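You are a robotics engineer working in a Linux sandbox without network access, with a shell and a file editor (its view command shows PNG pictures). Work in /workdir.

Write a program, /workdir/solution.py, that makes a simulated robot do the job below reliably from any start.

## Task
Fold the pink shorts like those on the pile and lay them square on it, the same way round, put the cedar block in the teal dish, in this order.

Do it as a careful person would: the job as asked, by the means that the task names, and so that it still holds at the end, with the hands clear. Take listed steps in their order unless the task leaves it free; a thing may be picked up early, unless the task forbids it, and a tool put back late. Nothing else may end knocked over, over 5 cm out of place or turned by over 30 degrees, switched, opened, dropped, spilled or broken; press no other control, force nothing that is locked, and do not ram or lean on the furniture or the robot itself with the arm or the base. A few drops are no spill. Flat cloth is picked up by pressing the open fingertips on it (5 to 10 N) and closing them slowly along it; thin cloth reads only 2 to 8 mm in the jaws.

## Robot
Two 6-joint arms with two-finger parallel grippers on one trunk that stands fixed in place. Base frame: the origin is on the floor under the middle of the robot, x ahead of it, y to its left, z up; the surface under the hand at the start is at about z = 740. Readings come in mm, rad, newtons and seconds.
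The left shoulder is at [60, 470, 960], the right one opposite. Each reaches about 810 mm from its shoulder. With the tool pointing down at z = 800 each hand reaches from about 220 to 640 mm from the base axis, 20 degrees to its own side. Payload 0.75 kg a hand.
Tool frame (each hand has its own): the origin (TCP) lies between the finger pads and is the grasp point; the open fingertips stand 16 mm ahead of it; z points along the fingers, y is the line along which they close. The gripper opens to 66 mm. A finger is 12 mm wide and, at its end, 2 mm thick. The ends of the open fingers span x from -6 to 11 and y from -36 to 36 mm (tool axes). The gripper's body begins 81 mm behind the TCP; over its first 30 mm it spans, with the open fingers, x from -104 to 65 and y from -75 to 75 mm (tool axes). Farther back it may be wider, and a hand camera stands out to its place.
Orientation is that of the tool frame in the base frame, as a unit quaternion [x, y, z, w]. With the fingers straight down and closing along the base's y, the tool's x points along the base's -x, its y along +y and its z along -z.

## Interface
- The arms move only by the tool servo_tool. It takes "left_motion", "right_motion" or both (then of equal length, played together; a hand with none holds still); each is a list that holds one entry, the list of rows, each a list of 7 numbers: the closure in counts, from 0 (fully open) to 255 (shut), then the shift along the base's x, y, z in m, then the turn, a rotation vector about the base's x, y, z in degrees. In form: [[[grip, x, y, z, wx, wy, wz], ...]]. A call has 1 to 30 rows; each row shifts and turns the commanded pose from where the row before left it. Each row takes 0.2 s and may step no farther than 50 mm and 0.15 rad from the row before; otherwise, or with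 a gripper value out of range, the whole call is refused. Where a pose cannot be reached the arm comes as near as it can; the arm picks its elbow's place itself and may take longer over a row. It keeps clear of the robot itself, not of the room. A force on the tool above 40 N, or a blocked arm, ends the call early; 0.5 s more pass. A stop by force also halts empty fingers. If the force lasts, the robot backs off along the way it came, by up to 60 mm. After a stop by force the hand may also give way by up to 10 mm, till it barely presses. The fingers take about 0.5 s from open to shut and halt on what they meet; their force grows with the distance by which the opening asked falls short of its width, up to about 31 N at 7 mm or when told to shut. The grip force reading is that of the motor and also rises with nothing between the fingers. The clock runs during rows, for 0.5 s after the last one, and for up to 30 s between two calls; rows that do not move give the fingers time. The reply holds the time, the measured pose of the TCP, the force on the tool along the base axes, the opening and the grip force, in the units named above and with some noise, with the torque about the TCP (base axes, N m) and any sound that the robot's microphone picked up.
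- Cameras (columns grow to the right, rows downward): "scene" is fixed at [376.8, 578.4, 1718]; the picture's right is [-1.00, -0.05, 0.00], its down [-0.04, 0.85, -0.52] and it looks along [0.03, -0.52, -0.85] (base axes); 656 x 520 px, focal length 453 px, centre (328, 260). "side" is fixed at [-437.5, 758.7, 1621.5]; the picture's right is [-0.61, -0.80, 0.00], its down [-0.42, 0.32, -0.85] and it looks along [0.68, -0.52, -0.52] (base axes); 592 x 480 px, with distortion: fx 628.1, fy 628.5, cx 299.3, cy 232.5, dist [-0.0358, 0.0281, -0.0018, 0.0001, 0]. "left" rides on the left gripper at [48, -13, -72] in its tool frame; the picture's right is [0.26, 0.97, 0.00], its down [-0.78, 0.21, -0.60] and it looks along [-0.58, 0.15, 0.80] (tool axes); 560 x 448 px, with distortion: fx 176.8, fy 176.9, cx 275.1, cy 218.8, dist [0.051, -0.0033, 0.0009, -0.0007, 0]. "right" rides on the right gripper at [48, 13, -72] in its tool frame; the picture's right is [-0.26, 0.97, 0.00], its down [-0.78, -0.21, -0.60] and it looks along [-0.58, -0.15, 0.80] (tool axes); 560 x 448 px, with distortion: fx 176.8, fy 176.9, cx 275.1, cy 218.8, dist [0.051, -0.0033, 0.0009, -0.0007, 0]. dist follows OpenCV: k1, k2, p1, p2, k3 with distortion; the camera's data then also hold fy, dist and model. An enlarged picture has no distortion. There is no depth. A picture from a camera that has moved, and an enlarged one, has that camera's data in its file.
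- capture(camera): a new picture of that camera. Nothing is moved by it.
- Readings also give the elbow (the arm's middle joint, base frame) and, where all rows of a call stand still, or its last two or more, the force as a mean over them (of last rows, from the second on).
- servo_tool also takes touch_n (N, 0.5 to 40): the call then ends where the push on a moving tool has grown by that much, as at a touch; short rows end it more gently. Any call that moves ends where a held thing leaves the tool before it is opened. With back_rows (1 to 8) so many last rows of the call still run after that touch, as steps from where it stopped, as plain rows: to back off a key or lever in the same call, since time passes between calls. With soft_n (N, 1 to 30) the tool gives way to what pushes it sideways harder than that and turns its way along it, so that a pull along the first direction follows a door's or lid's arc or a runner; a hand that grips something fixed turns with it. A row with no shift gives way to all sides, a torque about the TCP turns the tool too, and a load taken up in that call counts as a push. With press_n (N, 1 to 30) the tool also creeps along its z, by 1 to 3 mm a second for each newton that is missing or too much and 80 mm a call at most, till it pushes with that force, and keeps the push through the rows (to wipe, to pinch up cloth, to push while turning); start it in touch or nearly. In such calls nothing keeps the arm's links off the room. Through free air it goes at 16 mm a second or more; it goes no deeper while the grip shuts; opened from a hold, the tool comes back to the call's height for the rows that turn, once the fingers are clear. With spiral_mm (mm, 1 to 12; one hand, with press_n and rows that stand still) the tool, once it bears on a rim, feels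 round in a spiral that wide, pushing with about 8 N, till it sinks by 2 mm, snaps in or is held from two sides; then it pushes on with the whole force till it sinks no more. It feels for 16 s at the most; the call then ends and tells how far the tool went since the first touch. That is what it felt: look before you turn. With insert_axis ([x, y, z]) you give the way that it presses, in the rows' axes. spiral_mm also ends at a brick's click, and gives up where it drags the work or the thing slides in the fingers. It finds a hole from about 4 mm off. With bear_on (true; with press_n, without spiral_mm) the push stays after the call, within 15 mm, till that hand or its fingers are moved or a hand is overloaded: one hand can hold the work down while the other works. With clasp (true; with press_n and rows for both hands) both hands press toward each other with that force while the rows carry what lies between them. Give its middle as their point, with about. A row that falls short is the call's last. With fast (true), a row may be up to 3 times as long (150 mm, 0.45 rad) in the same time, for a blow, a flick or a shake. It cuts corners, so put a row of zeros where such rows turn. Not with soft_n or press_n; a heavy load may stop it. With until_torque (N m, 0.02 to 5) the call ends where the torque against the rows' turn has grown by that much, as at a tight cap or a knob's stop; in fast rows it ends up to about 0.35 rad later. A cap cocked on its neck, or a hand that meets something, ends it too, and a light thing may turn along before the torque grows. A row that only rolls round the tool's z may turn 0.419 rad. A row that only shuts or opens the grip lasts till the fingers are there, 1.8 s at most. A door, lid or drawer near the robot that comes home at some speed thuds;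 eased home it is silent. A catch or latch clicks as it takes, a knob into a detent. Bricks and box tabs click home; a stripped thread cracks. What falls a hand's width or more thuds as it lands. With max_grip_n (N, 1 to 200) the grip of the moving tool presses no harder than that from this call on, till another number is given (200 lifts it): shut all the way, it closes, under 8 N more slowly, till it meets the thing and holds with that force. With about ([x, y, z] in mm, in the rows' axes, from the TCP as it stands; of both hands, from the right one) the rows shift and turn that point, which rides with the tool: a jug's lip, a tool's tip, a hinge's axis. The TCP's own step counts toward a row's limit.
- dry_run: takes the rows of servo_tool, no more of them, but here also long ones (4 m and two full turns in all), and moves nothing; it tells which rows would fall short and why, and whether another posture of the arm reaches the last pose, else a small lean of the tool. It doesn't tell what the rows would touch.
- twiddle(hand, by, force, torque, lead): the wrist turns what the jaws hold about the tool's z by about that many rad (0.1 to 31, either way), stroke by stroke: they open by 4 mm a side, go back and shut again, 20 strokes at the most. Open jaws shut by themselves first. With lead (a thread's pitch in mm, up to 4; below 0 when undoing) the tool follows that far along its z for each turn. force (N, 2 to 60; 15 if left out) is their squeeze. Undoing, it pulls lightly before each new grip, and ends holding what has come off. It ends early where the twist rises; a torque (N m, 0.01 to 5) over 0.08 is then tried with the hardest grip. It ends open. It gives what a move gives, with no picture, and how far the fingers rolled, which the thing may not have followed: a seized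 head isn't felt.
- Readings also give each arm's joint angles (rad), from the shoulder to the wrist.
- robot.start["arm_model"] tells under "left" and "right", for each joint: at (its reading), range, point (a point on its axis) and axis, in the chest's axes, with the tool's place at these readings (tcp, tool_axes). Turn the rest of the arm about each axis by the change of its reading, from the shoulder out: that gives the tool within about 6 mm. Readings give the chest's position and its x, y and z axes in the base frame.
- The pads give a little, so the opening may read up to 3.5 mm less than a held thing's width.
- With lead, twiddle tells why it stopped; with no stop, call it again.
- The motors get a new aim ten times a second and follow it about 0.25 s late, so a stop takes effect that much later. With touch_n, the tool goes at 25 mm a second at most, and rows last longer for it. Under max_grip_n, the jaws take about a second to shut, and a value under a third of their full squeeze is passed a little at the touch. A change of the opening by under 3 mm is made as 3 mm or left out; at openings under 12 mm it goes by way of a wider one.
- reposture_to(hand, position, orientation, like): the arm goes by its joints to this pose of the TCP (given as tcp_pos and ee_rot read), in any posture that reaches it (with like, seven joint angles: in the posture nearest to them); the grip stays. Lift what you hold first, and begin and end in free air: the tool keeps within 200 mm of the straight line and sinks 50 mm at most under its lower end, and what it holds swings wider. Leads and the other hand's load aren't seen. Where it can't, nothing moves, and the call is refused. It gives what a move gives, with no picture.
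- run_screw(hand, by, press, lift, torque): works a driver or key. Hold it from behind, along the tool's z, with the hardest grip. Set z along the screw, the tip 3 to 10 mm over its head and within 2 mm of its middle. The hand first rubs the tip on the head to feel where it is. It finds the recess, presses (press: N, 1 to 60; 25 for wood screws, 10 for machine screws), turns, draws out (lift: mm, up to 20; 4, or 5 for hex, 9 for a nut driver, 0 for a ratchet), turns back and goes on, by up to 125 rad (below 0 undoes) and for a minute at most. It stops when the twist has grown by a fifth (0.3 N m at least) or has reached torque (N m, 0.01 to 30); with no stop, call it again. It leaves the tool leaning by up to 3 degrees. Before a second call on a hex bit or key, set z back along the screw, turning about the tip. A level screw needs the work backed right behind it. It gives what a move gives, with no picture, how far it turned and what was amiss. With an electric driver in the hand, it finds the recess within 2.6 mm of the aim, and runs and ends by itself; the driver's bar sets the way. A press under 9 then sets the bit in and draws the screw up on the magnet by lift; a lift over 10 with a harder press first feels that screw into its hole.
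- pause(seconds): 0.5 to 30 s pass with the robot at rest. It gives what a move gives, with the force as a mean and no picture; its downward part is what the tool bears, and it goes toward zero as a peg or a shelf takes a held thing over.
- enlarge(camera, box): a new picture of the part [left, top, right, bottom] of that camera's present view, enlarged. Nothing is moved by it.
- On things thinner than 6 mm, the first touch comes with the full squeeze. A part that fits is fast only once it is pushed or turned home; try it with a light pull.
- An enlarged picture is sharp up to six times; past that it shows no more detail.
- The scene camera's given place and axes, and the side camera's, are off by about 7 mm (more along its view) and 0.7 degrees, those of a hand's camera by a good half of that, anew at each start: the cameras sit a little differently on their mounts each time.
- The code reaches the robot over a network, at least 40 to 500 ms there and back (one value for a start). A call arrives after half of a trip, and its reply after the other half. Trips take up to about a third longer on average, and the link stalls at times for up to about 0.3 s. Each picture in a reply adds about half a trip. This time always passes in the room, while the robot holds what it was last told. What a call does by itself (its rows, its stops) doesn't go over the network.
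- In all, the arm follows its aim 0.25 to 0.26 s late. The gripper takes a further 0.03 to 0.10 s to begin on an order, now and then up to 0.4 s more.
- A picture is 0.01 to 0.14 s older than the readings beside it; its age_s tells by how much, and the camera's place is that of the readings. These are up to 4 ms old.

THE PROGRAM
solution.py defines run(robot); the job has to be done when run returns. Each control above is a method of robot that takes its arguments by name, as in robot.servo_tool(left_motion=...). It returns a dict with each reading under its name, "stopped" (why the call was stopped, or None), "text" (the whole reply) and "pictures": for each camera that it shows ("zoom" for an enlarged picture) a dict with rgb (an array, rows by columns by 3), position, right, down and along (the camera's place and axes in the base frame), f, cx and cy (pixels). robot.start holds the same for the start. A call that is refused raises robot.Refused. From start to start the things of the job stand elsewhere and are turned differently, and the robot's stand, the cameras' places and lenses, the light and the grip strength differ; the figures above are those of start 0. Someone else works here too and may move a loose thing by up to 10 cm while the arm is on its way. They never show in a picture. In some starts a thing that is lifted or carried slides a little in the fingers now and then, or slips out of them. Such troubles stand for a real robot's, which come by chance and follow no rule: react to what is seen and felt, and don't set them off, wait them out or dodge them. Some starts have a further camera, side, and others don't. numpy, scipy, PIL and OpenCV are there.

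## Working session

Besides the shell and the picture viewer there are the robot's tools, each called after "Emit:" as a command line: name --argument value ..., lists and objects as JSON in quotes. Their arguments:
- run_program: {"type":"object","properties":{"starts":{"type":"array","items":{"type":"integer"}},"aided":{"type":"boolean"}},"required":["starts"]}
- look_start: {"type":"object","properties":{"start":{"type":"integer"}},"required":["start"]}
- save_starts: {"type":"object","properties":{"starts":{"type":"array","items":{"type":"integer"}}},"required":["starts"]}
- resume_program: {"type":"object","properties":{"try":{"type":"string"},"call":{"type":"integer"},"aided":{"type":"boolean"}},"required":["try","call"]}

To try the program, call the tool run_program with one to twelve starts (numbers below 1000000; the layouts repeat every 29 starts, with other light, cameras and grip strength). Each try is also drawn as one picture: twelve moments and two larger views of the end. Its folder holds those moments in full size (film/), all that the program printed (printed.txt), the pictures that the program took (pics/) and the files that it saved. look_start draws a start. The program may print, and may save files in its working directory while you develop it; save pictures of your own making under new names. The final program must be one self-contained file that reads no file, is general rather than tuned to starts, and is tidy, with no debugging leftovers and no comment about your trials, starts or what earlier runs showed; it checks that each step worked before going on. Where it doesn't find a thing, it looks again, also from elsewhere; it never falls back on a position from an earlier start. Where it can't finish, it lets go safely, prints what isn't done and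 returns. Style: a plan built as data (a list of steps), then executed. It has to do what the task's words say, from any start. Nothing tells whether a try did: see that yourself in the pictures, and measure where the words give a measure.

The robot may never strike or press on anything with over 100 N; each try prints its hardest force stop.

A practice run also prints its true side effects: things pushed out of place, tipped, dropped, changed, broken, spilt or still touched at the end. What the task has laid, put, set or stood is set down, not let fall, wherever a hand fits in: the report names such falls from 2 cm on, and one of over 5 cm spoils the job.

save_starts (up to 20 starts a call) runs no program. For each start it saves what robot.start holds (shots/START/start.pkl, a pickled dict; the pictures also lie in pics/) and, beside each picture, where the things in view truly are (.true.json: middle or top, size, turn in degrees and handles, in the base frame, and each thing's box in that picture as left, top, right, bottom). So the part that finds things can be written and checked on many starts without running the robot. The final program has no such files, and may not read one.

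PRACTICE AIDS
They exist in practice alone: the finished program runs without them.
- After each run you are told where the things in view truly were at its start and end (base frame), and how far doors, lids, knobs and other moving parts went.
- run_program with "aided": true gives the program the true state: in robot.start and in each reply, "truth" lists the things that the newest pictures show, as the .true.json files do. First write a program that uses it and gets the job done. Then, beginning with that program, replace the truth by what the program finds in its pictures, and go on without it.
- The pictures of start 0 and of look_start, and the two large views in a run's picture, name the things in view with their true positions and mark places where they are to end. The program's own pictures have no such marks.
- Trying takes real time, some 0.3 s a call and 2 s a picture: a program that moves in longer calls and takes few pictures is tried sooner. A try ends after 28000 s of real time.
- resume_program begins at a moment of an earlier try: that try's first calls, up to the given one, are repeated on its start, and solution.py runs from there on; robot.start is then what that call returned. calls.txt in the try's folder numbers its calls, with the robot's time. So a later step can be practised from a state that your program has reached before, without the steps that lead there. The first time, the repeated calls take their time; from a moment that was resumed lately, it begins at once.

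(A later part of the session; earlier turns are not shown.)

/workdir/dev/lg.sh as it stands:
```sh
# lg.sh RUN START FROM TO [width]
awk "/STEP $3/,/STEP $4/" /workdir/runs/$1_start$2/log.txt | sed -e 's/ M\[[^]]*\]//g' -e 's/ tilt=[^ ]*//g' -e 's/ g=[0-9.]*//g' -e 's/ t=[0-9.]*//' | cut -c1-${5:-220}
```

Emit:
run_program --starts '[11,16,29,34,38,40,42,45,49,39,62,65]' --aided true

```text
start 11: the program ran to its end; ended at 284 s after 203 calls; force stops 0; side effects: none; picture: runs/033_start11/film.png
truly, at the start (base frame, mm): pink shorts middle [426.0, 40.0, 743.0], its own corners (two of the hem, then the upper outer ends) [[188.0, -277.0, 746.0], [188.0, 357.0, 746.0], [668.0, 239.0, 746.0], [667.0, -155.0, 750.0]], the middle of its top edge [668.0, 40.0, 743.0], 100% lying open; cedar block middle [639.0, -344.0, 751.0], turned -55.0 degrees; teal dish top [526.0, 395.0, 744.0], turned -76.0 degrees; teal dish middle [526.0, 395.0, 751.0], turned -76.0 degrees; folded blue shorts middle [400.0, -472.0, 764.0], turned -91.0 degrees; folded yellow shorts middle [406.0, -477.0, 748.0], turned -93.0 degrees
truly, at the end (base frame, mm): pink shorts middle [409.0, -445.0, 782.0], its own corners (two of the hem, then the upper outer ends) [[467.0, -618.0, 764.0], [490.0, -614.0, 773.0], [536.0, -511.0, 774.0], [543.0, -501.0, 792.0]], the middle of its top edge [554.0, -318.0, 780.0], 30% lying open; cedar block middle [527.0, 392.0, 755.0], turned 171.0 degrees; teal dish top [526.0, 395.0, 744.0], turned -75.0 degrees; folded blue shorts middle [411.0, -467.0, 764.0], turned -92.0 degrees; folded yellow shorts middle [421.0, -467.0, 748.0], turned -95.0 degrees; teal dish middle [526.0, 395.0, 751.0], turned -75.0 degrees

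start 16: the program ran to its end; ended at 637 s after 587 calls; force stops 1, the hardest at 40 N; side effects: none; picture: runs/033_start16/film.png
truly, at the start (base frame, mm): pink shorts middle [426.0, 40.0, 743.0], its own corners (two of the hem, then the upper outer ends) [[188.0, -277.0, 746.0], [188.0, 357.0, 746.0], [668.0, 239.0, 746.0], [667.0, -155.0, 750.0]], the middle of its top edge [668.0, 40.0, 743.0], 100% lying open; cedar block middle [719.0, -362.0, 751.0], turned -97.0 degrees; teal dish top [621.0, 379.0, 744.0], turned -125.0 degrees; folded blue shorts middle [386.0, -445.0, 764.0], turned -92.0 degrees; folded yellow shorts middle [392.0, -451.0, 748.0], turned -95.0 degrees; teal dish middle [621.0, 379.0, 751.0], turned -125.0 degrees
truly, at the end (base frame, mm): pink shorts middle [381.0, -426.0, 781.0], its own corners (two of the hem, then the upper outer ends) [[440.0, -600.0, 774.0], [434.0, -608.0, 783.0], [524.0, -479.0, 773.0], [514.0, -492.0, 789.0]], the middle of its top edge [536.0, -300.0, 792.0], 31% lying open; cedar block middle [766.0, -309.0, 751.0], turned -85.0 degrees; teal dish top [621.0, 379.0, 744.0], turned -125.0 degrees; folded blue shorts middle [394.0, -446.0, 764.0], turned -91.0 degrees; folded yellow shorts middle [405.0, -443.0, 748.0], turned -93.0 degrees; teal dish middle [621.0, 379.0, 751.0], turned -125.0 degrees
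Stopped: three tries did not do it. Not done: put the block in the dish

start 29: the program ran to its end; ended at 359 s after 242 calls; force stops 0; side effects: fs pile was pushed out of place; picture: runs/033_start29/film.png
truly, at the start (base frame, mm): pink shorts middle [426.0, 90.0, 743.0], its own corners (two of the hem, then the upper outer ends) [[188.0, -227.0, 746.0], [188.0, 407.0, 746.0], [668.0, 289.0, 746.0], [667.0, -105.0, 750.0]], the middle of its top edge [668.0, 90.0, 743.0], 100% lying open; cedar block middle [622.0, -364.0, 751.0], turned 84.0 degrees; teal dish top [558.0, 427.0, 744.0], turned -95.0 degrees; folded blue shorts middle [311.0, -415.0, 764.0], turned -91.0 degrees; folded yellow shorts middle [317.0, -420.0, 748.0], turned -94.0 degrees
truly, at the end (base frame, mm): pink shorts middle [355.0, -170.0, 782.0], its own corners (two of the hem, then the upper outer ends) [[430.0, -326.0, 772.0], [452.0, -318.0, 773.0], [507.0, -214.0, 764.0], [504.0, -202.0, 798.0]], the middle of its top edge [483.0, -19.0, 778.0], 30% lying open; cedar block middle [622.0, -364.0, 751.0], turned 84.0 degrees; teal dish top [558.0, 427.0, 744.0], turned -95.0 degrees; teal dish middle [558.0, 427.0, 751.0], turned -95.0 degrees; folded blue shorts middle [360.0, -193.0, 764.0], turned -89.0 degrees; folded yellow shorts middle [367.0, -199.0, 748.0], turned -92.0 degrees
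Stopped: three tries did not do it. Not done: slide the pile back to its place; put the block in the dish

start 34: the program ran to its end; ended at 348 s after 244 calls; force stops 0; side effects: fs pile was pushed out of place; picture: runs/033_start34/film.png
truly, at the start (base frame, mm): pink shorts middle [426.0, 90.0, 743.0], its own corners (two of the hem, then the upper outer ends) [[188.0, -227.0, 746.0], [188.0, 407.0, 746.0], [668.0, 289.0, 746.0], [667.0, -105.0, 750.0]], the middle of its top edge [668.0, 90.0, 743.0], 100% lying open; cedar block middle [659.0, -393.0, 751.0], turned -101.0 degrees; teal dish top [521.0, 498.0, 744.0], turned -113.0 degrees; folded blue shorts middle [310.0, -417.0, 764.0], turned -89.0 degrees; folded yellow shorts middle [317.0, -423.0, 748.0], turned -92.0 degrees; teal dish middle [521.0, 498.0, 751.0], turned -113.0 degrees
truly, at the end (base frame, mm): pink shorts middle [341.0, -194.0, 782.0], its own corners (two of the hem, then the upper outer ends) [[404.0, -340.0, 773.0], [416.0, -369.0, 786.0], [499.0, -241.0, 768.0], [490.0, -229.0, 802.0]], the middle of its top edge [482.0, -47.0, 779.0], 31% lying open; cedar block middle [659.0, -393.0, 751.0], turned -101.0 degrees; teal dish top [521.0, 498.0, 744.0], turned -113.0 degrees; teal dish middle [521.0, 498.0, 751.0], turned -113.0 degrees; folded blue shorts middle [356.0, -214.0, 764.0], turned -88.0 degrees; folded yellow shorts middle [363.0, -221.0, 748.0], turned -90.0 degrees
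Stopped: three tries did not do it. Not done: slide the pile back to its place; put the block in the dish

start 38: the program ran to its end; ended at 240 s after 213 calls; force stops 0; side effects: none; picture: runs/033_start38/film.png
truly, at the start (base frame, mm): pink shorts middle [426.0, -10.0, 743.0], its own corners (two of the hem, then the upper outer ends) [[188.0, -327.0, 746.0], [188.0, 307.0, 746.0], [668.0, 189.0, 746.0], [667.0, -205.0, 750.0]], the middle of its top edge [668.0, -10.0, 743.0], 100% lying open; cedar block middle [594.0, -419.0, 751.0], turned 57.0 degrees; teal dish top [430.0, 363.0, 744.0], turned -94.0 degrees; teal dish middle [430.0, 363.0, 751.0], turned -94.0 degrees; folded blue shorts middle [335.0, -496.0, 764.0], turned -84.0 degrees; folded yellow shorts middle [341.0, -501.0, 748.0], turned -87.0 degrees
truly, at the end (base frame, mm): pink shorts middle [352.0, -474.0, 782.0], its own corners (two of the hem, then the upper outer ends) [[440.0, -632.0, 755.0], [437.0, -650.0, 767.0], [486.0, -513.0, 772.0], [481.0, -526.0, 797.0]], the middle of its top edge [478.0, -333.0, 788.0], 29% lying open; cedar block middle [431.0, 359.0, 755.0], turned 166.0 degrees; teal dish top [431.0, 363.0, 744.0], turned -94.0 degrees; folded blue shorts middle [353.0, -495.0, 764.0], turned -87.0 degrees; folded yellow shorts middle [360.0, -492.0, 748.0], turned -88.0 degrees; teal dish middle [431.0, 363.0, 751.0], turned -94.0 degrees

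start 40: the program ran to its end; ended at 285 s after 175 calls; force stops 0; side effects: none; picture: runs/033_start40/film.png
truly, at the start (base frame, mm): pink shorts middle [426.0, 40.0, 743.0], its own corners (two of the hem, then the upper outer ends) [[188.0, -277.0, 746.0], [188.0, 357.0, 746.0], [668.0, 239.0, 746.0], [667.0, -155.0, 750.0]], the middle of its top edge [668.0, 40.0, 743.0], 100% lying open; cedar block middle [639.0, -344.0, 751.0], turned -55.0 degrees; teal dish top [526.0, 395.0, 744.0], turned -76.0 degrees; teal dish middle [526.0, 395.0, 751.0], turned -76.0 degrees; folded blue shorts middle [400.0, -472.0, 764.0], turned -91.0 degrees
truly, at the end (base frame, mm): pink shorts middle [403.0, -450.0, 782.0], its own corners (two of the hem, then the upper outer ends) [[470.0, -620.0, 766.0], [473.0, -626.0, 788.0], [539.0, -492.0, 773.0], [538.0, -517.0, 788.0]], the middle of its top edge [544.0, -319.0, 790.0], 30% lying open; cedar block middle [525.0, 394.0, 755.0], turned 173.0 degrees; teal dish top [526.0, 395.0, 744.0], turned -76.0 degrees; folded blue shorts middle [410.0, -471.0, 764.0], turned -92.0 degrees; folded yellow shorts middle [420.0, -471.0, 748.0], turned -94.0 degrees; teal dish middle [526.0, 395.0, 751.0], turned -76.0 degrees

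start 42: the program ran to its end; ended at 238 s after 177 calls; force stops 0; side effects: none; picture: runs/033_start42/film.png
truly, at the start (base frame, mm): pink shorts middle [426.0, 40.0, 743.0], its own corners (two of the hem, then the upper outer ends) [[188.0, -277.0, 746.0], [188.0, 357.0, 746.0], [668.0, 239.0, 746.0], [667.0, -155.0, 750.0]], the middle of its top edge [668.0, 40.0, 743.0], 100% lying open; cedar block middle [713.0, -258.0, 751.0], turned -162.0 degrees; teal dish top [604.0, 438.0, 744.0], turned -128.0 degrees; folded blue shorts middle [313.0, -469.0, 764.0], turned -90.0 degrees; folded yellow shorts middle [319.0, -475.0, 748.0], turned -93.0 degrees; teal dish middle [604.0, 438.0, 751.0], turned -128.0 degrees
truly, at the end (base frame, mm): pink shorts middle [333.0, -449.0, 783.0], its own corners (two of the hem, then the upper outer ends) [[385.0, -623.0, 770.0], [383.0, -639.0, 774.0], [480.0, -480.0, 773.0], [478.0, -496.0, 792.0]], the middle of its top edge [478.0, -305.0, 787.0], 31% lying open; cedar block middle [599.0, 438.0, 755.0], turned -2.0 degrees; teal dish top [604.0, 438.0, 744.0], turned -128.0 degrees; folded blue shorts middle [347.0, -463.0, 764.0], turned -90.0 degrees; folded yellow shorts middle [355.0, -463.0, 748.0], turned -93.0 degrees; teal dish middle [604.0, 438.0, 751.0], turned -128.0 degrees

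start 45: the program ran to its end; ended at 231 s after 191 calls; force stops 0; side effects: none; picture: runs/033_start45/film.png
truly, at the start (base frame, mm): pink shorts middle [426.0, 40.0, 743.0], its own corners (two of the hem, then the upper outer ends) [[188.0, -277.0, 746.0], [188.0, 357.0, 746.0], [668.0, 239.0, 746.0], [667.0, -155.0, 750.0]], the middle of its top edge [668.0, 40.0, 743.0], 100% lying open; cedar block middle [719.0, -362.0, 751.0], turned -97.0 degrees; teal dish top [621.0, 379.0, 744.0], turned -125.0 degrees; folded blue shorts middle [386.0, -445.0, 764.0], turned -92.0 degrees; folded yellow shorts middle [392.0, -451.0, 748.0], turned -95.0 degrees
truly, at the end (base frame, mm): pink shorts middle [381.0, -432.0, 783.0], its own corners (two of the hem, then the upper outer ends) [[437.0, -589.0, 773.0], [446.0, -613.0, 777.0], [508.0, -490.0, 773.0], [516.0, -503.0, 797.0]], the middle of its top edge [536.0, -308.0, 785.0], 31% lying open; cedar block middle [620.0, 376.0, 755.0], turned -10.0 degrees; teal dish top [621.0, 379.0, 744.0], turned -125.0 degrees; folded blue shorts middle [388.0, -451.0, 764.0], turned -93.0 degrees; folded yellow shorts middle [399.0, -448.0, 748.0], turned -94.0 degrees; teal dish middle [621.0, 379.0, 751.0], turned -125.0 degrees

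start 49: the program ran to its end; ended at 112 s after 112 calls; force stops 0; side effects: none; picture: runs/033_start49/film.png
truly, at the start (base frame, mm): pink shorts middle [426.0, 40.0, 743.0], its own corners (two of the hem, then the upper outer ends) [[188.0, -277.0, 746.0], [188.0, 357.0, 746.0], [668.0, 239.0, 746.0], [667.0, -155.0, 750.0]], the middle of its top edge [668.0, 40.0, 743.0], 100% lying open; cedar block middle [567.0, -467.0, 751.0], turned -115.0 degrees; teal dish top [473.0, 408.0, 744.0], turned -109.0 degrees; folded blue shorts middle [316.0, -457.0, 764.0], turned -90.0 degrees; folded yellow shorts middle [322.0, -463.0, 748.0], turned -92.0 degrees
truly, at the end (base frame, mm): pink shorts middle [397.0, 31.0, 746.0], its own corners (two of the hem, then the upper outer ends) [[153.0, -182.0, 742.0], [122.0, 168.0, 741.0], [606.0, 236.0, 745.0], [631.0, -138.0, 751.0]], the middle of its top edge [643.0, 56.0, 748.0], 80% lying open; cedar block middle [567.0, -467.0, 751.0], turned -115.0 degrees; teal dish top [473.0, 408.0, 744.0], turned -109.0 degrees; folded blue shorts middle [316.0, -457.0, 764.0], turned -90.0 degrees; folded yellow shorts middle [322.0, -463.0, 748.0], turned -92.0 degrees; teal dish middle [473.0, 408.0, 751.0], turned -109.0 degrees
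Stopped: the flat shorts are not to be seen. Not done: take the shorts by their middle line; fold the shorts in half; find the halved shorts; slide the pile within reach of both hands; find the cross line of the shorts; measure the pile; take the shorts by their cross line; fold the shorts onto the pile; check the folded shorts; slide the pile back to its place; put the block in the dish

start 39: the program ran to its end; ended at 96 s after 85 calls; force stops 0; side effects: none; picture: runs/033_start39/film.png
truly, at the start (base frame, mm): pink shorts middle [476.0, -60.0, 743.0], its own corners (two of the hem, then the upper outer ends) [[238.0, -377.0, 746.0], [238.0, 257.0, 746.0], [718.0, 139.0, 746.0], [717.0, -255.0, 750.0]], the middle of its top edge [718.0, -60.0, 743.0], 100% lying open; cedar block middle [615.0, -551.0, 751.0], turned 141.0 degrees; teal dish top [531.0, 336.0, 744.0], turned -76.0 degrees; folded blue shorts middle [410.0, -549.0, 764.0], turned -85.0 degrees; folded yellow shorts middle [417.0, -554.0, 748.0], turned -88.0 degrees; teal dish middle [531.0, 336.0, 751.0], turned -76.0 degrees
truly, at the end (base frame, mm): pink shorts middle [409.0, 15.0, 744.0], its own corners (two of the hem, then the upper outer ends) [[184.0, -164.0, 740.0], [172.0, 274.0, 695.0], [629.0, 206.0, 745.0], [653.0, -162.0, 749.0]], the middle of its top edge [639.0, 23.0, 754.0], 85% lying open; cedar block middle [615.0, -551.0, 751.0], turned 141.0 degrees; folded blue shorts middle [410.0, -549.0, 764.0], turned -85.0 degrees; folded yellow shorts middle [417.0, -554.0, 748.0], turned -88.0 degrees; teal dish middle [531.0, 336.0, 751.0], turned -76.0 degrees
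Stopped: the shorts are not to be seen with their legs together. Not done: take the shorts by their middle line; fold the shorts in half; find the halved shorts; slide the pile within reach of both hands; find the cross line of the shorts; measure the pile; take the shorts by their cross line; fold the shorts onto the pile; check the folded shorts; slide the pile back to its place; put the block in the dish

start 62: the program ran to its end; ended at 264 s after 233 calls; force stops 0; side effects: none; picture: runs/033_start62/film.png
truly, at the start (base frame, mm): pink shorts middle [476.0, 90.0, 743.0], its own corners (two of the hem, then the upper outer ends) [[238.0, -227.0, 746.0], [238.0, 407.0, 746.0], [718.0, 289.0, 746.0], [717.0, -105.0, 750.0]], the middle of its top edge [718.0, 90.0, 743.0], 100% lying open; cedar block middle [651.0, -271.0, 751.0], turned -57.0 degrees; teal dish top [627.0, 440.0, 744.0], turned -99.0 degrees; teal dish middle [627.0, 440.0, 751.0], turned -99.0 degrees
truly, at the end (base frame, mm): pink shorts middle [416.0, -378.0, 781.0], its own corners (two of the hem, then the upper outer ends) [[491.0, -529.0, 773.0], [518.0, -540.0, 763.0], [549.0, -431.0, 773.0], [558.0, -416.0, 792.0]], the middle of its top edge [550.0, -241.0, 776.0], 31% lying open; cedar block middle [625.0, 432.0, 755.0], turned 177.0 degrees; teal dish top [627.0, 440.0, 744.0], turned -99.0 degrees; folded blue shorts middle [426.0, -401.0, 764.0], turned -86.0 degrees; folded yellow shorts middle [435.0, -399.0, 748.0], turned -89.0 degrees; teal dish middle [627.0, 440.0, 751.0], turned -99.0 degrees

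start 65: the program ran to its end; ended at 304 s after 249 calls; force stops 0; side effects: none; picture: runs/033_start65/film.png
truly, at the start (base frame, mm): pink shorts middle [476.0, 40.0, 743.0], its own corners (two of the hem, then the upper outer ends) [[238.0, -277.0, 746.0], [238.0, 357.0, 746.0], [718.0, 239.0, 746.0], [717.0, -155.0, 750.0]], the middle of its top edge [718.0, 40.0, 743.0], 100% lying open; cedar block middle [646.0, -395.0, 751.0], turned -134.0 degrees; teal dish top [451.0, 439.0, 744.0], turned -82.0 degrees; folded blue shorts middle [367.0, -443.0, 764.0], turned -84.0 degrees; folded yellow shorts middle [373.0, -448.0, 748.0], turned -87.0 degrees
truly, at the end (base frame, mm): pink shorts middle [369.0, -413.0, 784.0], its own corners (two of the hem, then the upper outer ends) [[434.0, -594.0, 773.0], [460.0, -546.0, 772.0], [507.0, -453.0, 774.0], [509.0, -461.0, 789.0]], the middle of its top edge [487.0, -268.0, 785.0], 29% lying open; cedar block middle [454.0, 439.0, 755.0], turned -3.0 degrees; teal dish top [452.0, 439.0, 744.0], turned -82.0 degrees; folded blue shorts middle [375.0, -442.0, 764.0], turned -89.0 degrees; folded yellow shorts middle [384.0, -440.0, 748.0], turned -91.0 degrees; teal dish middle [452.0, 439.0, 751.0], turned -82.0 degrees
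The folded shorts seem to lie up to 18 mm off the pile's edges.
```

```bash
cd /workdir; python3 dev/res.py 033 | cut -c1-260; bash dev/lg.sh 033 29 return_pile END 200 | head -24;  bash dev/lg.sh 033 34 return_pile END 200 | head -12
```

```text
11: [56 68] out far,left,near,right [-2,-4,-11,-3] S[276,-5] W[265,272] H[200,-308,-8] near[[34,-4],[11,-269]] hands[4,-2] top 32 seen [-3,6,-2,-10.] pile[414,-224]11.0 n5 
16: [44 74] out far,left,near,right [3,2,-10,2] S[280,-9] W[270,260] H[182,-319,10] near[[30,2],[10,-266]] hands[-16,-6] top 36 seen [0,4,5,5.] pile[415,-213]13.0 n6  three tries did not do it
29: [62 58] out far,left,near,right [8,13,-6,-19] S[265,13] W[286,283] H[207,-293,0] near[[6,-29],[33,-279]] hands[-1,-4] top 38 seen [5,11,8,-19.] pile[360,-193]1.0 n4  94 pinch:445 stopped in row 2 (left hand): the held thing left the tool; the commanded pos
34: [62 68] out far,left,near,right [3,5,-8,-2] S[271,4] W[281,272] H[194,-315,14] near[[8,-30],[17,-283]] hands[-4,-8] top 46 seen [1,1,2,0.] pile[356,-214]2.0 n4  three tries did not do it
38: [70 84] out far,left,near,right [-6,1,-16,-3] S[272,1] W[272,266] H[217,-314,-3] near[[49,-6],[16,-262]] hands[7,2] top 46 seen [-5,5,-9,-10.] pile[378,-199]9.0 n3 final[-6,-3,-15,1] 
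39: [ 8 90]  the shorts are not to be seen with their legs together
40: [58 74] out far,left,near,right [-8,3,-7,0] S[270,-3] W[269,268] H[206,-310,16] near[[34,3],[7,-269]] hands[9,1] top 30 seen [-6,4,-1,-3.] pile[423,-224]11.0 n3 
42: [50 74] out far,left,near,right [-7,1,-6,16] S[270,1] W[271,270] H[176,-333,4] near[[32,-6],[6,-283]] hands[1,0] top 41 seen [-5,6,10,4.] pile[365,-224]3.0 n4 
45: [60 78] out far,left,near,right [2,4,-18,-3] S[280,-5] W[262,271] H[207,-314,6] near[[41,4],[18,-262]] hands[-8,2] top 43 seen [3,13,-4,-8.] pile[409,-223]12.0 n4 
49: [-44  86] [38  2]  the flat shorts are not to be seen
62: [ 0 96] [72 50] out far,left,near,right [-5,-2,-5,-13] S[273,-9] W[259,269] H[221,-304,-9] near[[24,-14],[5,-267]] hands[6,-3] top 42 seen [-5,2,1,-13.] pile[422,-228]10.0 n5 
65: [84 26] [72 56] out far,left,near,right [-5,16,-11,-3] S[255,16] W[271,273] H[197,-309,0] near[[34,0],[11,-265]] hands[7,-4] top 34 seen [-7,18,-8,-6.] pile[401,-202]13.0 n4 
far left near right | nearL nearR | handL handR | S W H Sv top
[ -1.7   3.9  -9.8  -2.8  29.2  13.4   0.5  -2.2 271.2 270.5 209.    0.4  38.8]
[ 5.1  5.9  4.1  8.7 12.7  7.8  7.5  3.2  7.   5.8 16.5  8.1  5.4]
STEP return_pile W=1138
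 n: shove [ 354.9 -191.     0.6] way [ -18.4 -111.3   -1.1] u 30;
131 push:720 r[386,6,767] e[3,-2,15] F[-9,-18,2] w=0.0 a[0.2,-0.5,-0.0] 
132 push:727 r[384,46,896] e[1,-1,-6] F[0,2,-7] w=0.0 a[-1.1,1.0,0.5] 
133 see_pile:699 r[335,-296,1095] e[8,6,15] F[9,6,5] w=66.0 a[-1.3,-0.7,-0.0] 
 FIND PACKET [357.2,-190.4,0.8] err[-2.8,2.6,-0.2] 0.93 1.0 r[-0.1,0.1,0.3,-1.2,-1.7,3.9]off[-1,-2,2]
 n: shove [ 357.2 -190.4    0.8] way [ -19.5 -111.6   -1.2] u 32;
137 push:720 r[390,8,768] e[4,-1,16] F[-10,-19,2] w=0.0 a[0.4,-0.4,-0.1] 
138 push:727 r[388,47,895] e[1,-1,-7] F[1,1,-6] w=0.0 a[-1.2,1.0,0.3] 
139 see_pile:699 r[334,-296,1096] e[6,6,16] F[9,5,4] w=66.0 a[-1.5,-0.8,0.4] 
 FIND PACKET [357.2,-190.4,0.9] err[-2.8,2.6,-0.1] 0.93 1.0 r[-0.1,0.0,0.4,-1.0,-1.9,4.0]off[0,-2,2]
 n: shove [ 357.2 -190.4    0.9] way [ -19.5 -111.6   -1.3] u 32;
143 push:720 r[387,10,767] e[1,2,15] F[-4,-8,2] w=0.0 a[0.7,-0.4,-0.1] 
144 push:727 r[386,50,895] e[0,2,-7] F[7,15,-3] w=0.0 a[-1.5,0.8,0.3] 
145 see_pile:699 r[336,-297,1095] e[8,5,15] F[7,5,2] w=66.0 a[-1.6,-0.3,0.0] 
 FIND PACKET [357.2,-190.5,0.9] err[-2.8,2.5,-0.1] 0.93 1.0 r[-0.2,0.1,0.4,-1.1,-1.7,3.7]off[-1,-2,2]
 n: shove [ 357.2 -190.5    0.9] way [ -19.5 -111.6   -1.3] u 32;
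149 push:720 r[388,9,766] e[2,1,14] F[-4,-9,3] w=0.0 a[0.3,-0.5,0.3] 
150 push:727 r[389,48,894] e[2,1,-8] F[3,3,-6] w=0.0 a[-1.6,1.0,0.3] 
151 see_pile:699 r[333,-297,1094] e[6,6,14] F[9,5,4] w=66.0 a[-1.5,-0.5,-0.2] 
 FIND PACKET [357.2,-190.4,0.9] err[-2.8,2.6,-0.1] 0.93 1.0 r[-0.1,0.1,0.3,-1.1,-1.7,3.9]off[-1,-2,2]
 n: shove [ 357.2 -190.4    0.9] way [ -19.5 -111.6   -1.3] u 32;
155 push:720 r[390,9,768] e[3,1,16] F[2,5,3] w=0.0 a[0.5,-0.9,-0.1] 
156 push:727 r[386,46,894] e[0,-2,-8] F[3,4,-6] w=0.0 a[-1.5,1.0,0.0] 
STEP return_pile W=1132
 n: shove [ 350.8 -213.7    3.3] way [ -16.6 -101.9   -1.2] u 37;
133 push:720 r[382,-16,781] e[5,-2,29] F[-2,-4,2] w=0.0 a[0.7,-1.4,-0.0] 
134 push:727 r[378,24,910] e[3,-3,8] F[0,0,-7] w=0.0 a[-1.5,0.3,0.0] 
135 see_pile:699 r[332,-314,1109] e[8,1,29] F[8,4,3] w=65.9 a[-2.2,-0.1,0.1] 
 FIND PACKET [351.5,-211.8,3.1] err[-4.5,2.2,1.1] 0.91 0.81 r[-0.0,-0.2,0.2,-0.7,-1.3,0.9]off[-1,-4,1]
 n: shove [ 351.5 -211.8    3.1] way [ -17.  -102.9   -1.2] u 37;
139 push:720 r[381,-14,784] e[3,-2,32] F[-5,-9,2] w=0.0 a[0.5,-1.3,-0.0] 
140 push:727 r[379,25,911] e[3,-2,9] F[0,0,-5] w=0.0 a[-1.5,0.2,-0.3] 
141 see_pile:699 r[331,-312,1109] e[6,3,29] F[8,5,5] w=65.9 a[-2.3,-0.3,0.2] 
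 FIND PACKET [351.5,-211.7,3.1] err[-4.5,2.3,1.1] 0.91 0.81 r[-0.1,-0.2,0.2,-0.5,-1.4,0.9]off[-1,-4,1]
 n: shove [ 351.5 -211.7    3.1] way [ -16.9 -102.9   -1.2] u 37;
```

```bash
cd /workdir && bash dev/lg.sh 033 16 deliver_block END 190 | head -60; bash dev/lg.sh 033 45 deliver_block END 190 | head -22
```

```text
STEP deliver_block W=1298
158 deliver_block:997 l[338,419,1030] e[-2,-1,10] F[-2,-1,0] w=66.0 a[-0.7,0.2,-0.2] 
159 look_for:912 r[463,-405,1020] e[-7,-5,0] F[-10,-2,-4] w=66.0 a[-0.9,0.8,0.2] 
 FIND BLOCK [716.4,-362.3,81.6] err[-2.6,-0.3,-1.4] 0.68 1.0 r[0.5,-0.3,0.5,0.1,1.6,1.0]off[1,-2,-3]
163 draw_block:948 r[465,-404,1021] e[-5,-4,1] F[-10,-2,-4] w=66.0 a[-0.9,0.6,0.2] 
164 hover:936 r[682,-368,843] e[-7,-1,-7] F[-17,-3,2] w=66.0 a[-0.9,1.0,-0.2] 
 FIND BLOCK [716.2,-361.2,83.8] err[-2.8,0.8,0.8] 0.67 1.0 r[0.0,-0.2,-0.0,0.5,-0.0,2.8]off[1,-3,-1]
168 press:425 r[712,-364,772] e[-4,-3,-7] F[-17,-3,4] w=8.2 a[-0.9,0.9,-0.5] 
169 press:429 r[716,-361,757] e[-4,-2,-3] F[-4,-1,4] w=8.2 a[-0.7,0.4,-0.7] 
170 press:434 r[715,-360,751] e[-4,-1,-2] F[-5,-1,4] w=8.2 a[-0.7,0.4,-0.7] 
171 press:434 r[717,-361,747] e[-3,-1,1] F[5,1,4] w=8.2 a[-0.5,0.0,-0.8] 
172 press:434 r[717,-360,746] e[-3,-1,7] F[-22,-4,14] w=8.2 a[-0.5,-0.1,-0.7] 
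173 draw_block:953 r[622,-376,747] e[7,0,7] F[16,4,2] w=8.2 a[-0.4,-1.6,-0.4] 
174 draw_block:954 r[610,-378,813] e[-6,-2,-16] F[-2,0,-7] w=8.2 a[-0.9,1.7,-0.8] 
175 deliver_block:997 l[338,420,1030] e[-2,0,10] F[0,0,0] w=66.0 a[-0.6,0.2,-0.2] 
176 look_for:912 r[518,-363,946] e[-2,-1,-14] F[0,1,-6] w=8.2 a[-1.4,1.3,0.2] 
 FIND BLOCK [774.7,-305.3,-93.2] err[-3.3,2.7,-2.2] 0.73 1.0 r[0.0,0.0,0.0,0.0,0.0,0.0]off[1,-3,-4]
180 draw_block:948 r[518,-363,948] e[-2,-1,-12] F[5,2,-4] w=65.5 a[-1.3,1.5,0.1] 
181 hover:936 r[727,-313,843] e[-6,2,-7] F[-15,-4,2] w=65.5 a[-0.6,0.9,-0.3] 
 FIND BLOCK [775.3,-304.5,-89.6] err[-2.7,3.5,1.4] 0.59 1.0 r[-0.1,-0.4,-0.1,1.0,-1.4,3.6]off[2,-5,-1]
185 press:425 r[768,-305,775] e[-7,0,-6] F[-21,-5,5] w=8.6 a[-0.8,0.8,-0.4] 
186 press:429 r[782,-302,771] e[1,3,9] F[-15,-4,11] w=8.6 a[-0.5,-1.3,-0.4] 
187 draw_block:953 r[681,-329,750] e[7,0,-12] F[13,6,-8] w=8.4 a[-0.3,1.3,-0.2] !! right hand out of reach, approached as far as the arm can: row 8 (row 8: the arm can't take that pose from 
188 draw_block:954 r[679,-330,834] e[-2,-1,-7] F[3,1,-6] w=8.6 a[-0.3,0.3,0.0] 
189 deliver_block:997 l[338,420,1030] e[-2,0,10] F[-1,0,0] w=66.0 a[-0.6,0.2,-0.2] 
190 look_for:912 r[521,-303,958] e[1,3,-2] F[-2,-1,-6] w=8.6 a[-1.5,-0.0,0.3] 
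 FIND BLOCK [778.5,-306.1,-90.4] err[-2.5,0.9,0.6] 0.72 1.0 r[0.1,-0.0,0.1,-0.2,0.5,0.1]off[0,-3,-4]
194 draw_block:948 r[522,-302,962] e[2,3,2] F[7,3,-2] w=65.5 a[-1.4,-0.1,-0.1] 
195 hover:936 r[735,-314,856] e[-2,2,6] F[-17,-4,2] w=65.5 a[-0.4,0.0,-0.4] 
 FIND BLOCK [778.8,-304.5,-89.2] err[-2.2,2.5,1.8] 0.61 1.0 r[-0.1,-0.4,-0.1,1.1,-1.2,3.8]off[2,-5,0]
199 press:425 r[775,-301,786] e[-3,4,4] F[-19,-6,5] w=7.4 a[-0.6,-0.1,-0.6] 
200 press:429 r[780,-302,772] e[-2,5,9] F[-19,-5,6] w=7.4 a[-0.2,-0.7,-0.2] 
201 draw_block:953 r[684,-328,758] e[9,4,-5] F[14,7,-9] w=7.4 a[-0.0,0.8,-0.1] !! right hand out of reach, approached as far as the arm can: row 8 (row 8: the arm can't take that pose from t
202 draw_block:954 r[686,-326,843] e[11,6,-10] F[-1,-2,-6] w=7.4 a[-0.4,0.9,-0.2] 
203 deliver_block:997 l[338,420,1030] e[-2,0,10] F[0,-1,1] w=66.0 a[-0.6,0.2,-0.2] 
204 look_for:912 r[540,-303,969] e[20,3,9] F[-16,-6,-5] w=7.4 a[-0.8,-1.1,0.1] 
 FIND BLOCK [777.8,-306.1,-88.6] err[-2.2,0.9,1.4] 0.73 1.0 r[0.1,-0.1,0.1,0.1,0.5,0.3]off[1,-3,-4]
208 draw_block:948 r[539,-303,971] e[19,3,11] F[-17,-7,-5] w=66.0 a[-0.9,-0.5,-0.2] 
209 hover:936 r[748,-311,855] e[12,4,5] F[-18,-4,2] w=66.0 a[-0.5,0.4,-0.7] 
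 FIND BLOCK [777.7,-304.4,-89.1] err[-2.3,2.6,0.9] 0.62 1.0 r[-0.1,-0.4,-0.1,1.1,-1.0,3.7]off[2,-4,0]
213 press:425 r[790,-299,788] e[12,6,6] F[-23,-6,5] w=7.4 a[-0.2,0.1,-0.0] 
214 press:429 r[783,-302,772] e[15,7,9] F[17,4,1] w=7.4 a[-0.0,-0.9,0.1] 
215 draw_block:953 r[683,-329,757] e[22,4,-5] F[14,6,-9] w=7.4 a[-0.0,0.9,-0.0] !! right hand out of reach, approached as far as the arm can: row 8 (row 8: the arm can't take that pose from 
216 draw_block:954 r[683,-326,845] e[22,8,-7] F[4,1,-7] w=7.4 a[-0.3,0.6,0.2] 
217 deliver_block:997 l[338,420,1029] e[-2,0,9] F[0,0,0] w=66.0 a[-0.6,0.2,-0.2] 
218 look_for:912 r[548,-302,972] e[28,4,12] F[-16,-6,-4] w=7.4 a[-0.7,-0.9,0.3] 
 FIND BLOCK [777.5,-306.2,-90.3] err[-2.5,0.8,-0.3] 0.73 1.0 r[0.1,-0.1,0.1,0.1,0.6,0.3]off[1,-3,-4]
222 draw_block:948 r[547,-302,973] e[27,4,13] F[-16,-6,-5] w=65.5 a[-0.8,-0.5,0.1] 
223 hover:936 r[759,-310,857] e[23,5,7] F[-19,-5,3] w=65.5 a[-0.4,0.1,-0.5] 
 FIND BLOCK [777.0,-304.7,-90.2] err[-3.0,2.3,-0.2] 0.63 1.0 r[-0.0,-0.3,-0.0,1.4,-0.4,3.7]off[2,-4,0]
227 press:425 r[801,-298,839] e[24,7,57] F[-11,-4,-1] w=7.9 a[-0.0,-1.0,-0.2] !! stopped in row 3 (right hand): the force on the tool passed its limit at 40 N (tright hand out of reach, appr
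228 draw_block:953 r[695,-324,836] e[0,-1,-4] F[16,5,-5] w=7.9 a[-0.1,0.5,-0.2] 
229 draw_block:954 r[696,-323,921] e[1,-1,-8] F[-2,0,-6] w=7.9 a[-0.2,0.9,-0.1] 
230 deliver_block:997 l[338,420,1029] e[-2,0,9] F[-1,0,-1] w=66.0 a[-0.6,0.2,-0.2] 
231 look_for:912 r[526,-310,967] e[6,-4,7] F[-4,-2,-6] w=7.9 a[-0.9,-0.3,0.0] 
 FIND BLOCK [777.7,-305.8,-90.0] err[-2.3,1.2,0.0] 0.74 1.0 r[0.1,-0.1,0.1,0.1,0.4,0.2]off[1,-3,-4]
235 draw_block:948 r[525,-310,968] e[5,-4,8] F[-2,0,-5] w=66.0 a[-0.8,-0.1,0.0] 
236 hover:936 r[732,-313,855] e[-5,2,5] F[-15,-4,2] w=66.0 a[-0.0,0.3,-0.1] 
 FIND BLOCK [778.1,-304.3,-88.8] err[-1.9,2.7,1.2] 0.6 1.0 r[-0.1,-0.5,-0.1,1.3,-1.2,3.7]off[2,-5,0]
240 press:425 r[774,-302,789] e[-4,2,8] F[-22,-4,4] w=7.9 a[0.2,-0.2,0.1] 
STEP deliver_block W=1279
134 deliver_block:997 l[339,420,1035] e[-1,0,15] F[0,0,0] w=65.8 a[-0.5,0.2,-0.0] 
135 look_for:912 r[470,-400,1026] e[0,0,6] F[-11,-3,-4] w=66.1 a[-0.8,0.6,0.2] 
 FIND BLOCK [716.4,-363.2,84.2] err[-2.6,-1.2,1.2] 0.67 0.97 r[0.6,-0.5,0.5,0.5,1.8,1.3]off[0,1,3]
138 draw_block:948 r[471,-400,1027] e[1,0,7] F[-10,-1,-4] w=66.1 a[-0.8,0.5,0.4] 
139 hover:936 r[682,-368,846] e[-8,0,-4] F[-16,-2,0] w=66.1 a[-1.0,0.8,-0.1] 
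 FIND BLOCK [718.5,-360.6,82.8] err[-0.5,1.4,-0.2] 0.79 1.0 r[0.1,0.0,0.0,-1.5,0.7,1.7]off[-2,0,3]
142 press:425 r[714,-361,776] e[-5,0,-3] F[-11,-2,3] w=18.3 a[-1.0,0.6,-0.0] 
143 press:429 r[718,-360,759] e[-4,0,-1] F[-8,0,4] w=8.1 a[-0.8,0.3,-0.1] 
144 press:434 r[718,-360,752] e[-4,0,-1] F[-14,-3,4] w=8.1 a[-0.8,0.3,-0.1] 
145 press:434 r[718,-360,746] e[-5,0,0] F[-16,-3,9] w=8.1 a[-0.8,0.5,-0.1] 
146 press:434 r[719,-360,746] e[-3,0,7] F[-27,-6,14] w=8.1 a[-0.8,-0.0,-0.1] 
147 draw_block:953 r[621,-376,747] e[5,1,8] F[18,3,0] w=8.1 a[-0.3,-1.4,-0.3] 
148 draw_block:954 r[607,-378,816] e[-9,-1,-13] F[-1,0,-7] w=8.1 a[-1.0,1.3,-0.2] 
149 deliver_block:997 l[339,420,1036] e[-1,0,16] F[0,0,0] w=65.8 a[-0.5,0.2,-0.0] 
150 look_for:912 r[519,-368,948] e[-1,-4,-12] F[0,0,-7] w=8.1 a[-1.4,1.1,0.2] 
 FIND BLOCK [656.2,-437.5,85.3] err[-2.8,-1.5,0.3] 0.77 0.97 r[0.3,-0.2,0.3,0.8,1.5,0.4]off[0,1,2]
153 take_block:962 r[518,-367,951] e[-2,-4,-9] F[7,2,-2] w=66.1 a[-1.4,1.2,0.0] 
154 hover:936 r[645,-455,852] e[-5,0,2] F[-22,2,-1] w=66.1 a[0.6,0.3,-0.3] 
 FIND BLOCK [656.4,-437.9,81.6] err[-2.6,-1.9,-3.4] 0.86 0.89 r[0.3,0.1,-0.0,-0.3,1.7,2.7]off[-1,1,4]
157 take_block:971 r[658,-438,785] e[1,-2,5] F[3,-1,3] w=66.1 a[0.5,-0.3,0.0] 
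158 take_block:973 r[655,-435,751] e[-1,-1,5] F[2,-1,4] w=66.1 a[0.6,-0.3,-0.0] 
```

```bash
cd /workdir && grep -h '!!' runs/033_start{29,34,16}/log.txt | sed -E 's/ t=[0-9.]* /  /; s/F\[[^!]*!!/!!/' | cut -c1-420 | head -14; echo; bash dev/lg.sh 033 34 lay_on_pile return_pile 170 | tail -12; grep -h '!!' runs/03[23]_start*/log.txt | grep 'out of reach' | awk '{print $2}' | sort | uniq -c
```

```text
94 pinch:445  l[417,180,772] e[-5,3,-6] !! stopped in row 2 (left hand): the held thing left the tool; the commanded pose i
122 lay_on_pile:885  l[214,-121,834] e[6,0,47] !! left hand out of reach, approached as far as the arm can: row 3 (row 3: the arm would meet the robot's body; short by 10.0 mm and 0.0 rad)
123 lay_on_pile:885  l[214,-121,834] e[6,0,47] !! left hand out of reach, approached as far as the arm can: row 1 (row 1: the arm would meet the robot's body; short by 17.0 mm and 0.0 rad) | right hand out of reach, approached as far as the arm can: row 1 (row 1: the arm would meet the robot's body; short by 8.0 mm and 0.0 rad)
123 lay_on_pile:885  l[196,-142,840] e[-1,3,53] !! right hand out of reach, approached as far as the arm can: row 2 (row 2: the arm would meet the robot's body; short by 8.0 mm and 0.035 rad)
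124 lay_on_pile:885  l[196,-142,836] e[-2,3,49] !! left hand out of reach, approached as far as the arm can: row 1 (row 1: the arm would meet the robot's body; short by 12.0 mm and 0.0 rad) | right hand out of reach, approached as far as the arm can: row 1 (row 1: the arm would meet the robot's body; short by 12.0 mm and 0.0 rad)
125 lay_on_pile:885  l[196,-142,836] e[-2,3,49] !! left hand out of reach, approached as far as the arm can: row 1 (row 1: the arm would meet the robot's body; short by 17.0 mm and 0.0 rad) | right hand out of reach, approached as far as the arm can: row 1 (row 1: the arm would meet the robot's body; short by 12.0 mm and 0.0 rad)
130 lay_on_pile:885  l[241,-163,796] e[2,1,9] !! left hand out of reach, approached as far as the arm can: row 5 (row 5: the arm would meet the robot's body; short by 8.0 mm and 0.0 rad)
187 draw_block:953  r[681,-329,750] e[7,0,-12] !! right hand out of reach, approached as far as the arm can: row 8 (row 8: the arm can't take that pose from this posture; short by 13.0 mm and 0.0 rad)
201 draw_block:953  r[684,-328,758] e[9,4,-5] !! right hand out of reach, approached as far as the arm can: row 8 (row 8: the arm can't take that pose from this posture; short by 12.0 mm and 0.0 rad)
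215 draw_block:953  r[683,-329,757] e[22,4,-5] !! right hand out of reach, approached as far as the arm can: row 8 (row 8: the arm can't take that pose from this posture; short by 12.0 mm and 0.0 rad)
227 press:425  r[801,-298,839] e[24,7,57] !! stopped in row 3 (right hand): the force on the tool passed its limit at 40 N (tright hand out of reach, approached as far as the arm can: row 3 (row 3: joint 2 at its end (1 is at the shoulder); short by 41.0 mm and 0.0 rad)
271 draw_block:954  r[668,-330,785] e[-4,-3,-68] !! right hand out of reach, approached as far as the arm can: row 1 (row 1: the arm can't take that pose from this posture; short by 23.0 mm and 0.0 rad)
284 draw_block:953  r[683,-325,759] e[17,1,-4] !! right hand out of reach, approached as far as the arm can: row 8 (row 8: the arm can't take that pose from this posture; short by 13.0 mm and 0.0 rad)
327 draw_block:954  r[670,-327,796] e[1,1,-57] !! right hand out of reach, approached as far as the arm can: row 1 (row 1: the arm can't take that pose from this posture; short by 18.0 mm and 0.0 rad)

121 lay_on_pile:883 l[246,-136,790] e[-4,6,-4] F[-3,7,4] w=17.8 a[0.5,0.9,-0.9] r[252,-287,794] e[-2,-1,0] F[6,6,-5] w=19.7 a[0.3,0.7,-0.1] 
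122 lay_on_pile:884 l[210,-135,838] e[1,10,-24] F[3,-8,-7] w=65.8 a[2.4,1.0,-0.2] r[210,-294,839] e[-4,-6,-3] F[1,0,-9] w=65.9 a[-0.3,0.9,-0.3] 
123 lay_on_pile:885 l[196,-142,840] e[-1,3,53] F[1,-2,5] w=65.9 a[0.1,0.7,-0.7] r[206,-290,835] e[4,-1,48] F[-1,0,4] w=65.9 a[0.7,-1.2,-0.0] !! right hand out of reach, a
124 lay_on_pile:885 l[196,-142,836] e[-2,3,49] F[1,-2,5] w=65.9 a[-0.2,0.8,-0.5] r[206,-290,834] e[4,0,47] F[-1,0,5] w=65.9 a[0.8,-1.3,-0.0] !! left hand out of reach, ap
125 lay_on_pile:885 l[196,-142,836] e[-2,3,49] F[2,0,4] w=65.9 a[-0.2,0.9,-0.4] r[206,-290,834] e[4,0,47] F[0,1,4] w=65.9 a[0.8,-1.3,-0.0] !! left hand out of reach, appr
126 lay_on_pile:886 l[194,-121,914] e[-2,2,-21] F[1,-7,-5] w=65.9 a[1.7,0.5,-0.3] r[203,-291,925] e[1,-1,26] F[-1,2,-7] w=65.9 a[0.0,-0.4,0.1] 
STEP see_packet W=1123
127 see_packet:892 l[339,416,1021] e[-1,-4,1] F[-6,1,-5] w=65.9 a[0.3,0.3,-0.5] r[308,-203,1129] e[2,0,29] F[-9,-9,-10] w=65.9 a[-2.0,-0.5,0.6] 
 SNAP end 129 [[404,-340,773],[416,-369,786],[499,-241,768],[490,-229,802]] [482,-47,779] 818.0
 RESULT end HR,HL,WL,WR,S [[183,-286,1],[194,-315,14],[281,-190,-4],[272,-178,30],[271,4,7]] 46.0 C[[271,5],[8,-30],[17,-283],[194,-315]] pile [356,-214] 2.0
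 n: beyond [1. 1. 2. 0.];
STEP return_pile W=1132
      6 draw_block:953
      2 draw_block:954
      4 lay_on_pile:876
      4 lay_on_pile:882
     10 lay_on_pile:885
      1 press:425
      1 spread_legs:642
      1 spread_legs:644
```

```bash
cd /workdir && for s in 49 39 65; do echo == $s; grep -E 'STEP|SNAP|FIND|n:|slit|PRINT' runs/033_start$s/log.txt | grep -v 'snap' | cut -c1-150 | awk '/STEP halve/{exit} {print}' | tail -n +4; done
```

```text
== 49
 FIND SHORTS [662.4,83.5,5.3]  0.91 0.84 l[0.3,0.0,0.8,-1.9,2.0,-3.9]off[-7,4,6] r[-0.0,0.2,0.2,0.4,-0.3,-0.4]off[2,3,1]
STEP join_legs W=63
 n: gaps [31.  29.5];
STEP take_middle W=109
 FIND JOINED [673.0,79.9,3.6,35.6,0.8,8.4,-6.8]  0.83 0.67 l[1.0,-0.4,-0.1,1.0,3.1,3.0]off[-4,5,13] r[-1.7,-0.2,1.1,-4.9,-3.8,4.6]off[-3,-1,6]
 slit 49.2 -16.0
 SNAP pressed 31 [[190,-227,742],[161,309,743],[654,267,745],[673,-127,749]] [675,68,744] 756.0
 SNAP shut 34 [[186,-193,750],[178,319,743],[666,237,746],[671,-107,752]] [676,86,750] 772.0
 n: retreat [-44  86];
 SNAP test 40 [[163,-105,754],[178,319,743],[663,239,745],[650,-100,754]] [667,95,749] 899.0
 SNAP spread 59 [[164,-250,742],[150,343,742],[632,243,745],[640,-142,752]] [633,53,744] 767.0
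 FIND SHORTS [636.1,51.3,1.2]  0.86 0.62 l[0.3,1.0,-0.1,-1.2,4.4,1.2]off[-6,6,11] r[0.0,0.5,-0.2,-0.6,-1.4,3.2]off[1,2,4]
 n: gaps [31. 46.];
 FIND JOINED [645.4,39.5,-2.2,45.3,16.6,22.1,-11.9]  0.76 0.51 l[1.3,0.6,-0.3,-1.8,3.1,-0.2]off[-7,5,9] r[-1.9,0.2,-0.1,-0.0,-4.0,2.6]off[2,-1,4]
 slit 2.0 999.0
 SNAP pressed 80 [[152,-180,742],[144,300,742],[634,238,745],[635,-154,751]] [648,41,744] 767.0
 SNAP shut 83 [[153,-182,742],[161,300,749],[646,209,745],[639,-134,754]] [648,49,763] 771.0
 n: retreat [38  2];
 SNAP test 89 [[153,-182,742],[132,181,752],[621,218,746],[638,-128,754]] [645,58,762] 897.0
92 spread_legs:642 t=92.2 l[592,43,790] e[252,-377,-230] F[15,-16,-8] w=66.0 g=0.0 M[0.05,-0.06,0.01] a[-2.6,-35.1,-15.0] tilt=0.4 !! left hand out of
93 spread_legs:644 t=93.0 r[250,68,875] e[23,16,133] F[2,4,-5] w=3.3 g=32.7 M[0.2,-0.2,-0.07] a[5.2,-0.7,0.2] tilt=7.8 !! right hand out of reach, app
 SNAP spread 104 [[153,-182,742],[122,168,741],[606,236,745],[631,-138,751]] [643,56,748] 772.0
 FIND SHORTS [637.4,18.2,1.0]  0.49 0.25 l[-1.9,-0.5,-0.3,0.6,-2.5,1.9]off[-4,-1,12] r[1.0,0.3,0.2,-0.6,1.2,0.6]off[1,4,2]
PRINT Stopped: the flat shorts are not to be seen. Not done: take the shorts by their middle line; fold the shorts in half; find the halved shorts; sl
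 SNAP failed 110 [[153,-182,742],[122,168,741],[606,236,745],[631,-138,751]] [643,56,748] 772.0
== 39
 FIND SHORTS [700.6,92.0,8.2]  0.9 0.97 l[0.4,-0.1,0.1,-4.0,3.8,9.0]off[-3,4,9] r[0.6,-0.5,-0.6,-1.4,-0.5,-2.5]off[-4,0,-2]
STEP join_legs W=135
 n: gaps [31. 31.];
STEP take_middle W=186
 FIND JOINED [720.0,84.7,6.4,39.8,7.0,-0.9,-3.4]  0.9 0.91 l[-0.8,-1.2,-0.5,3.7,-3.8,1.9]off[5,-3,1] r[0.8,-0.9,1.3,-5.0,2.0,3.7]off[-7,2,4]
 slit 43.6 1.0
 SNAP pressed 36 [[254,-245,742],[190,285,741],[677,274,745],[722,-119,749]] [705,76,743] 767.0
 SNAP shut 39 [[243,-213,744],[199,296,742],[684,243,744],[721,-102,750]] [699,74,763] 777.0
 n: retreat [ 8 90];
 SNAP test 46 [[202,-84,742],[199,296,742],[684,242,745],[686,-100,750]] [693,76,776] 898.0
 SNAP spread 65 [[200,-295,742],[181,332,739],[628,203,745],[659,-150,750]] [634,25,762] 769.0
 FIND SHORTS [620.1,-10.2,-3.7]  0.74 0.43 l[0.2,0.2,-0.2,-0.1,-0.7,4.6]off[1,0,4] r[0.3,-0.3,0.0,-0.6,-0.6,-0.9]off[-3,0,0]
 n: gaps [ 38.5 100. ];
 FIND JOINED [644.9,20.4,1.8,43.5,7.6,7.4,-6.7]  0.71 0.49 l[-1.6,0.7,0.2,-2.4,-0.9,5.1]off[-1,-1,5] r[1.2,-0.6,-0.3,-0.1,1.5,-1.0]off[-2,2,0]
PRINT Stopped: the shorts are not to be seen with their legs together. Not done: take the shorts by their middle line; fold the shorts in half; find t
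 SNAP failed 83 [[184,-164,740],[172,274,695],[629,206,745],[653,-162,749]] [639,23,754] 782.0
== 65
 FIND SHORTS [705.7,85.5,5.5]  0.91 0.96 l[0.3,-0.2,0.5,-10.0,-0.8,5.7]off[-13,-4,15] r[0.3,-0.0,0.1,-1.8,0.1,0.4]off[0,3,2]
STEP join_legs W=87
 n: gaps [31.  29.5];
STEP take_middle W=153
 FIND JOINED [725.3,84.8,4.7,47.0,9.8,-10.0,-8.9]  0.9 0.8 l[-0.1,-0.4,0.5,-0.2,0.9,1.3]off[-3,-2,10] r[0.3,-0.8,1.5,-1.7,0.5,2.1]off[0,4,4]
 slit 48.1 0.0
 SNAP pressed 35 [[237,-230,742],[189,300,742],[682,277,745],[715,-115,749]] [706,79,743] 756.0
 SNAP shut 38 [[233,-202,746],[205,309,750],[692,241,745],[715,-97,749]] [697,86,772] 776.0
 n: retreat [84 26];
 SNAP test 45 [[236,-205,744],[175,143,755],[645,248,745],[712,-81,749]] [686,94,784] 889.0
 SNAP spread 64 [[224,-260,742],[168,191,691],[603,283,745],[691,-100,749]] [659,94,744] 778.0
 FIND SHORTS [679.8,93.8,5.0]  0.68 0.51 l[0.2,-0.5,0.6,0.5,3.3,2.3]off[-3,0,11] r[0.6,0.2,0.9,-0.4,-2.2,5.7]off[1,1,8]
 n: gaps [-14.  -18.5];
 FIND JOINED [675.2,92.8,10.3,53.7,13.3,-14.0,-16.6]  0.78 0.74 l[1.5,0.0,0.4,-0.7,1.6,-4.7]off[-4,-2,4] r[0.9,-0.3,0.7,-3.9,0.4,4.1]off[-2,4,6]
 slit 14.9 25.0
 SNAP pressed 84 [[224,-260,743],[163,193,695],[611,278,745],[692,-102,749]] [667,88,746] 776.0
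 SNAP shut 87 [[215,-226,749],[157,199,715],[631,248,744],[689,-88,750]] [661,88,769] 776.0
 n: retreat [72 56];
 SNAP test 94 [[199,-174,754],[155,91,730],[604,255,745],[677,-73,751]] [655,95,778] 890.0
```

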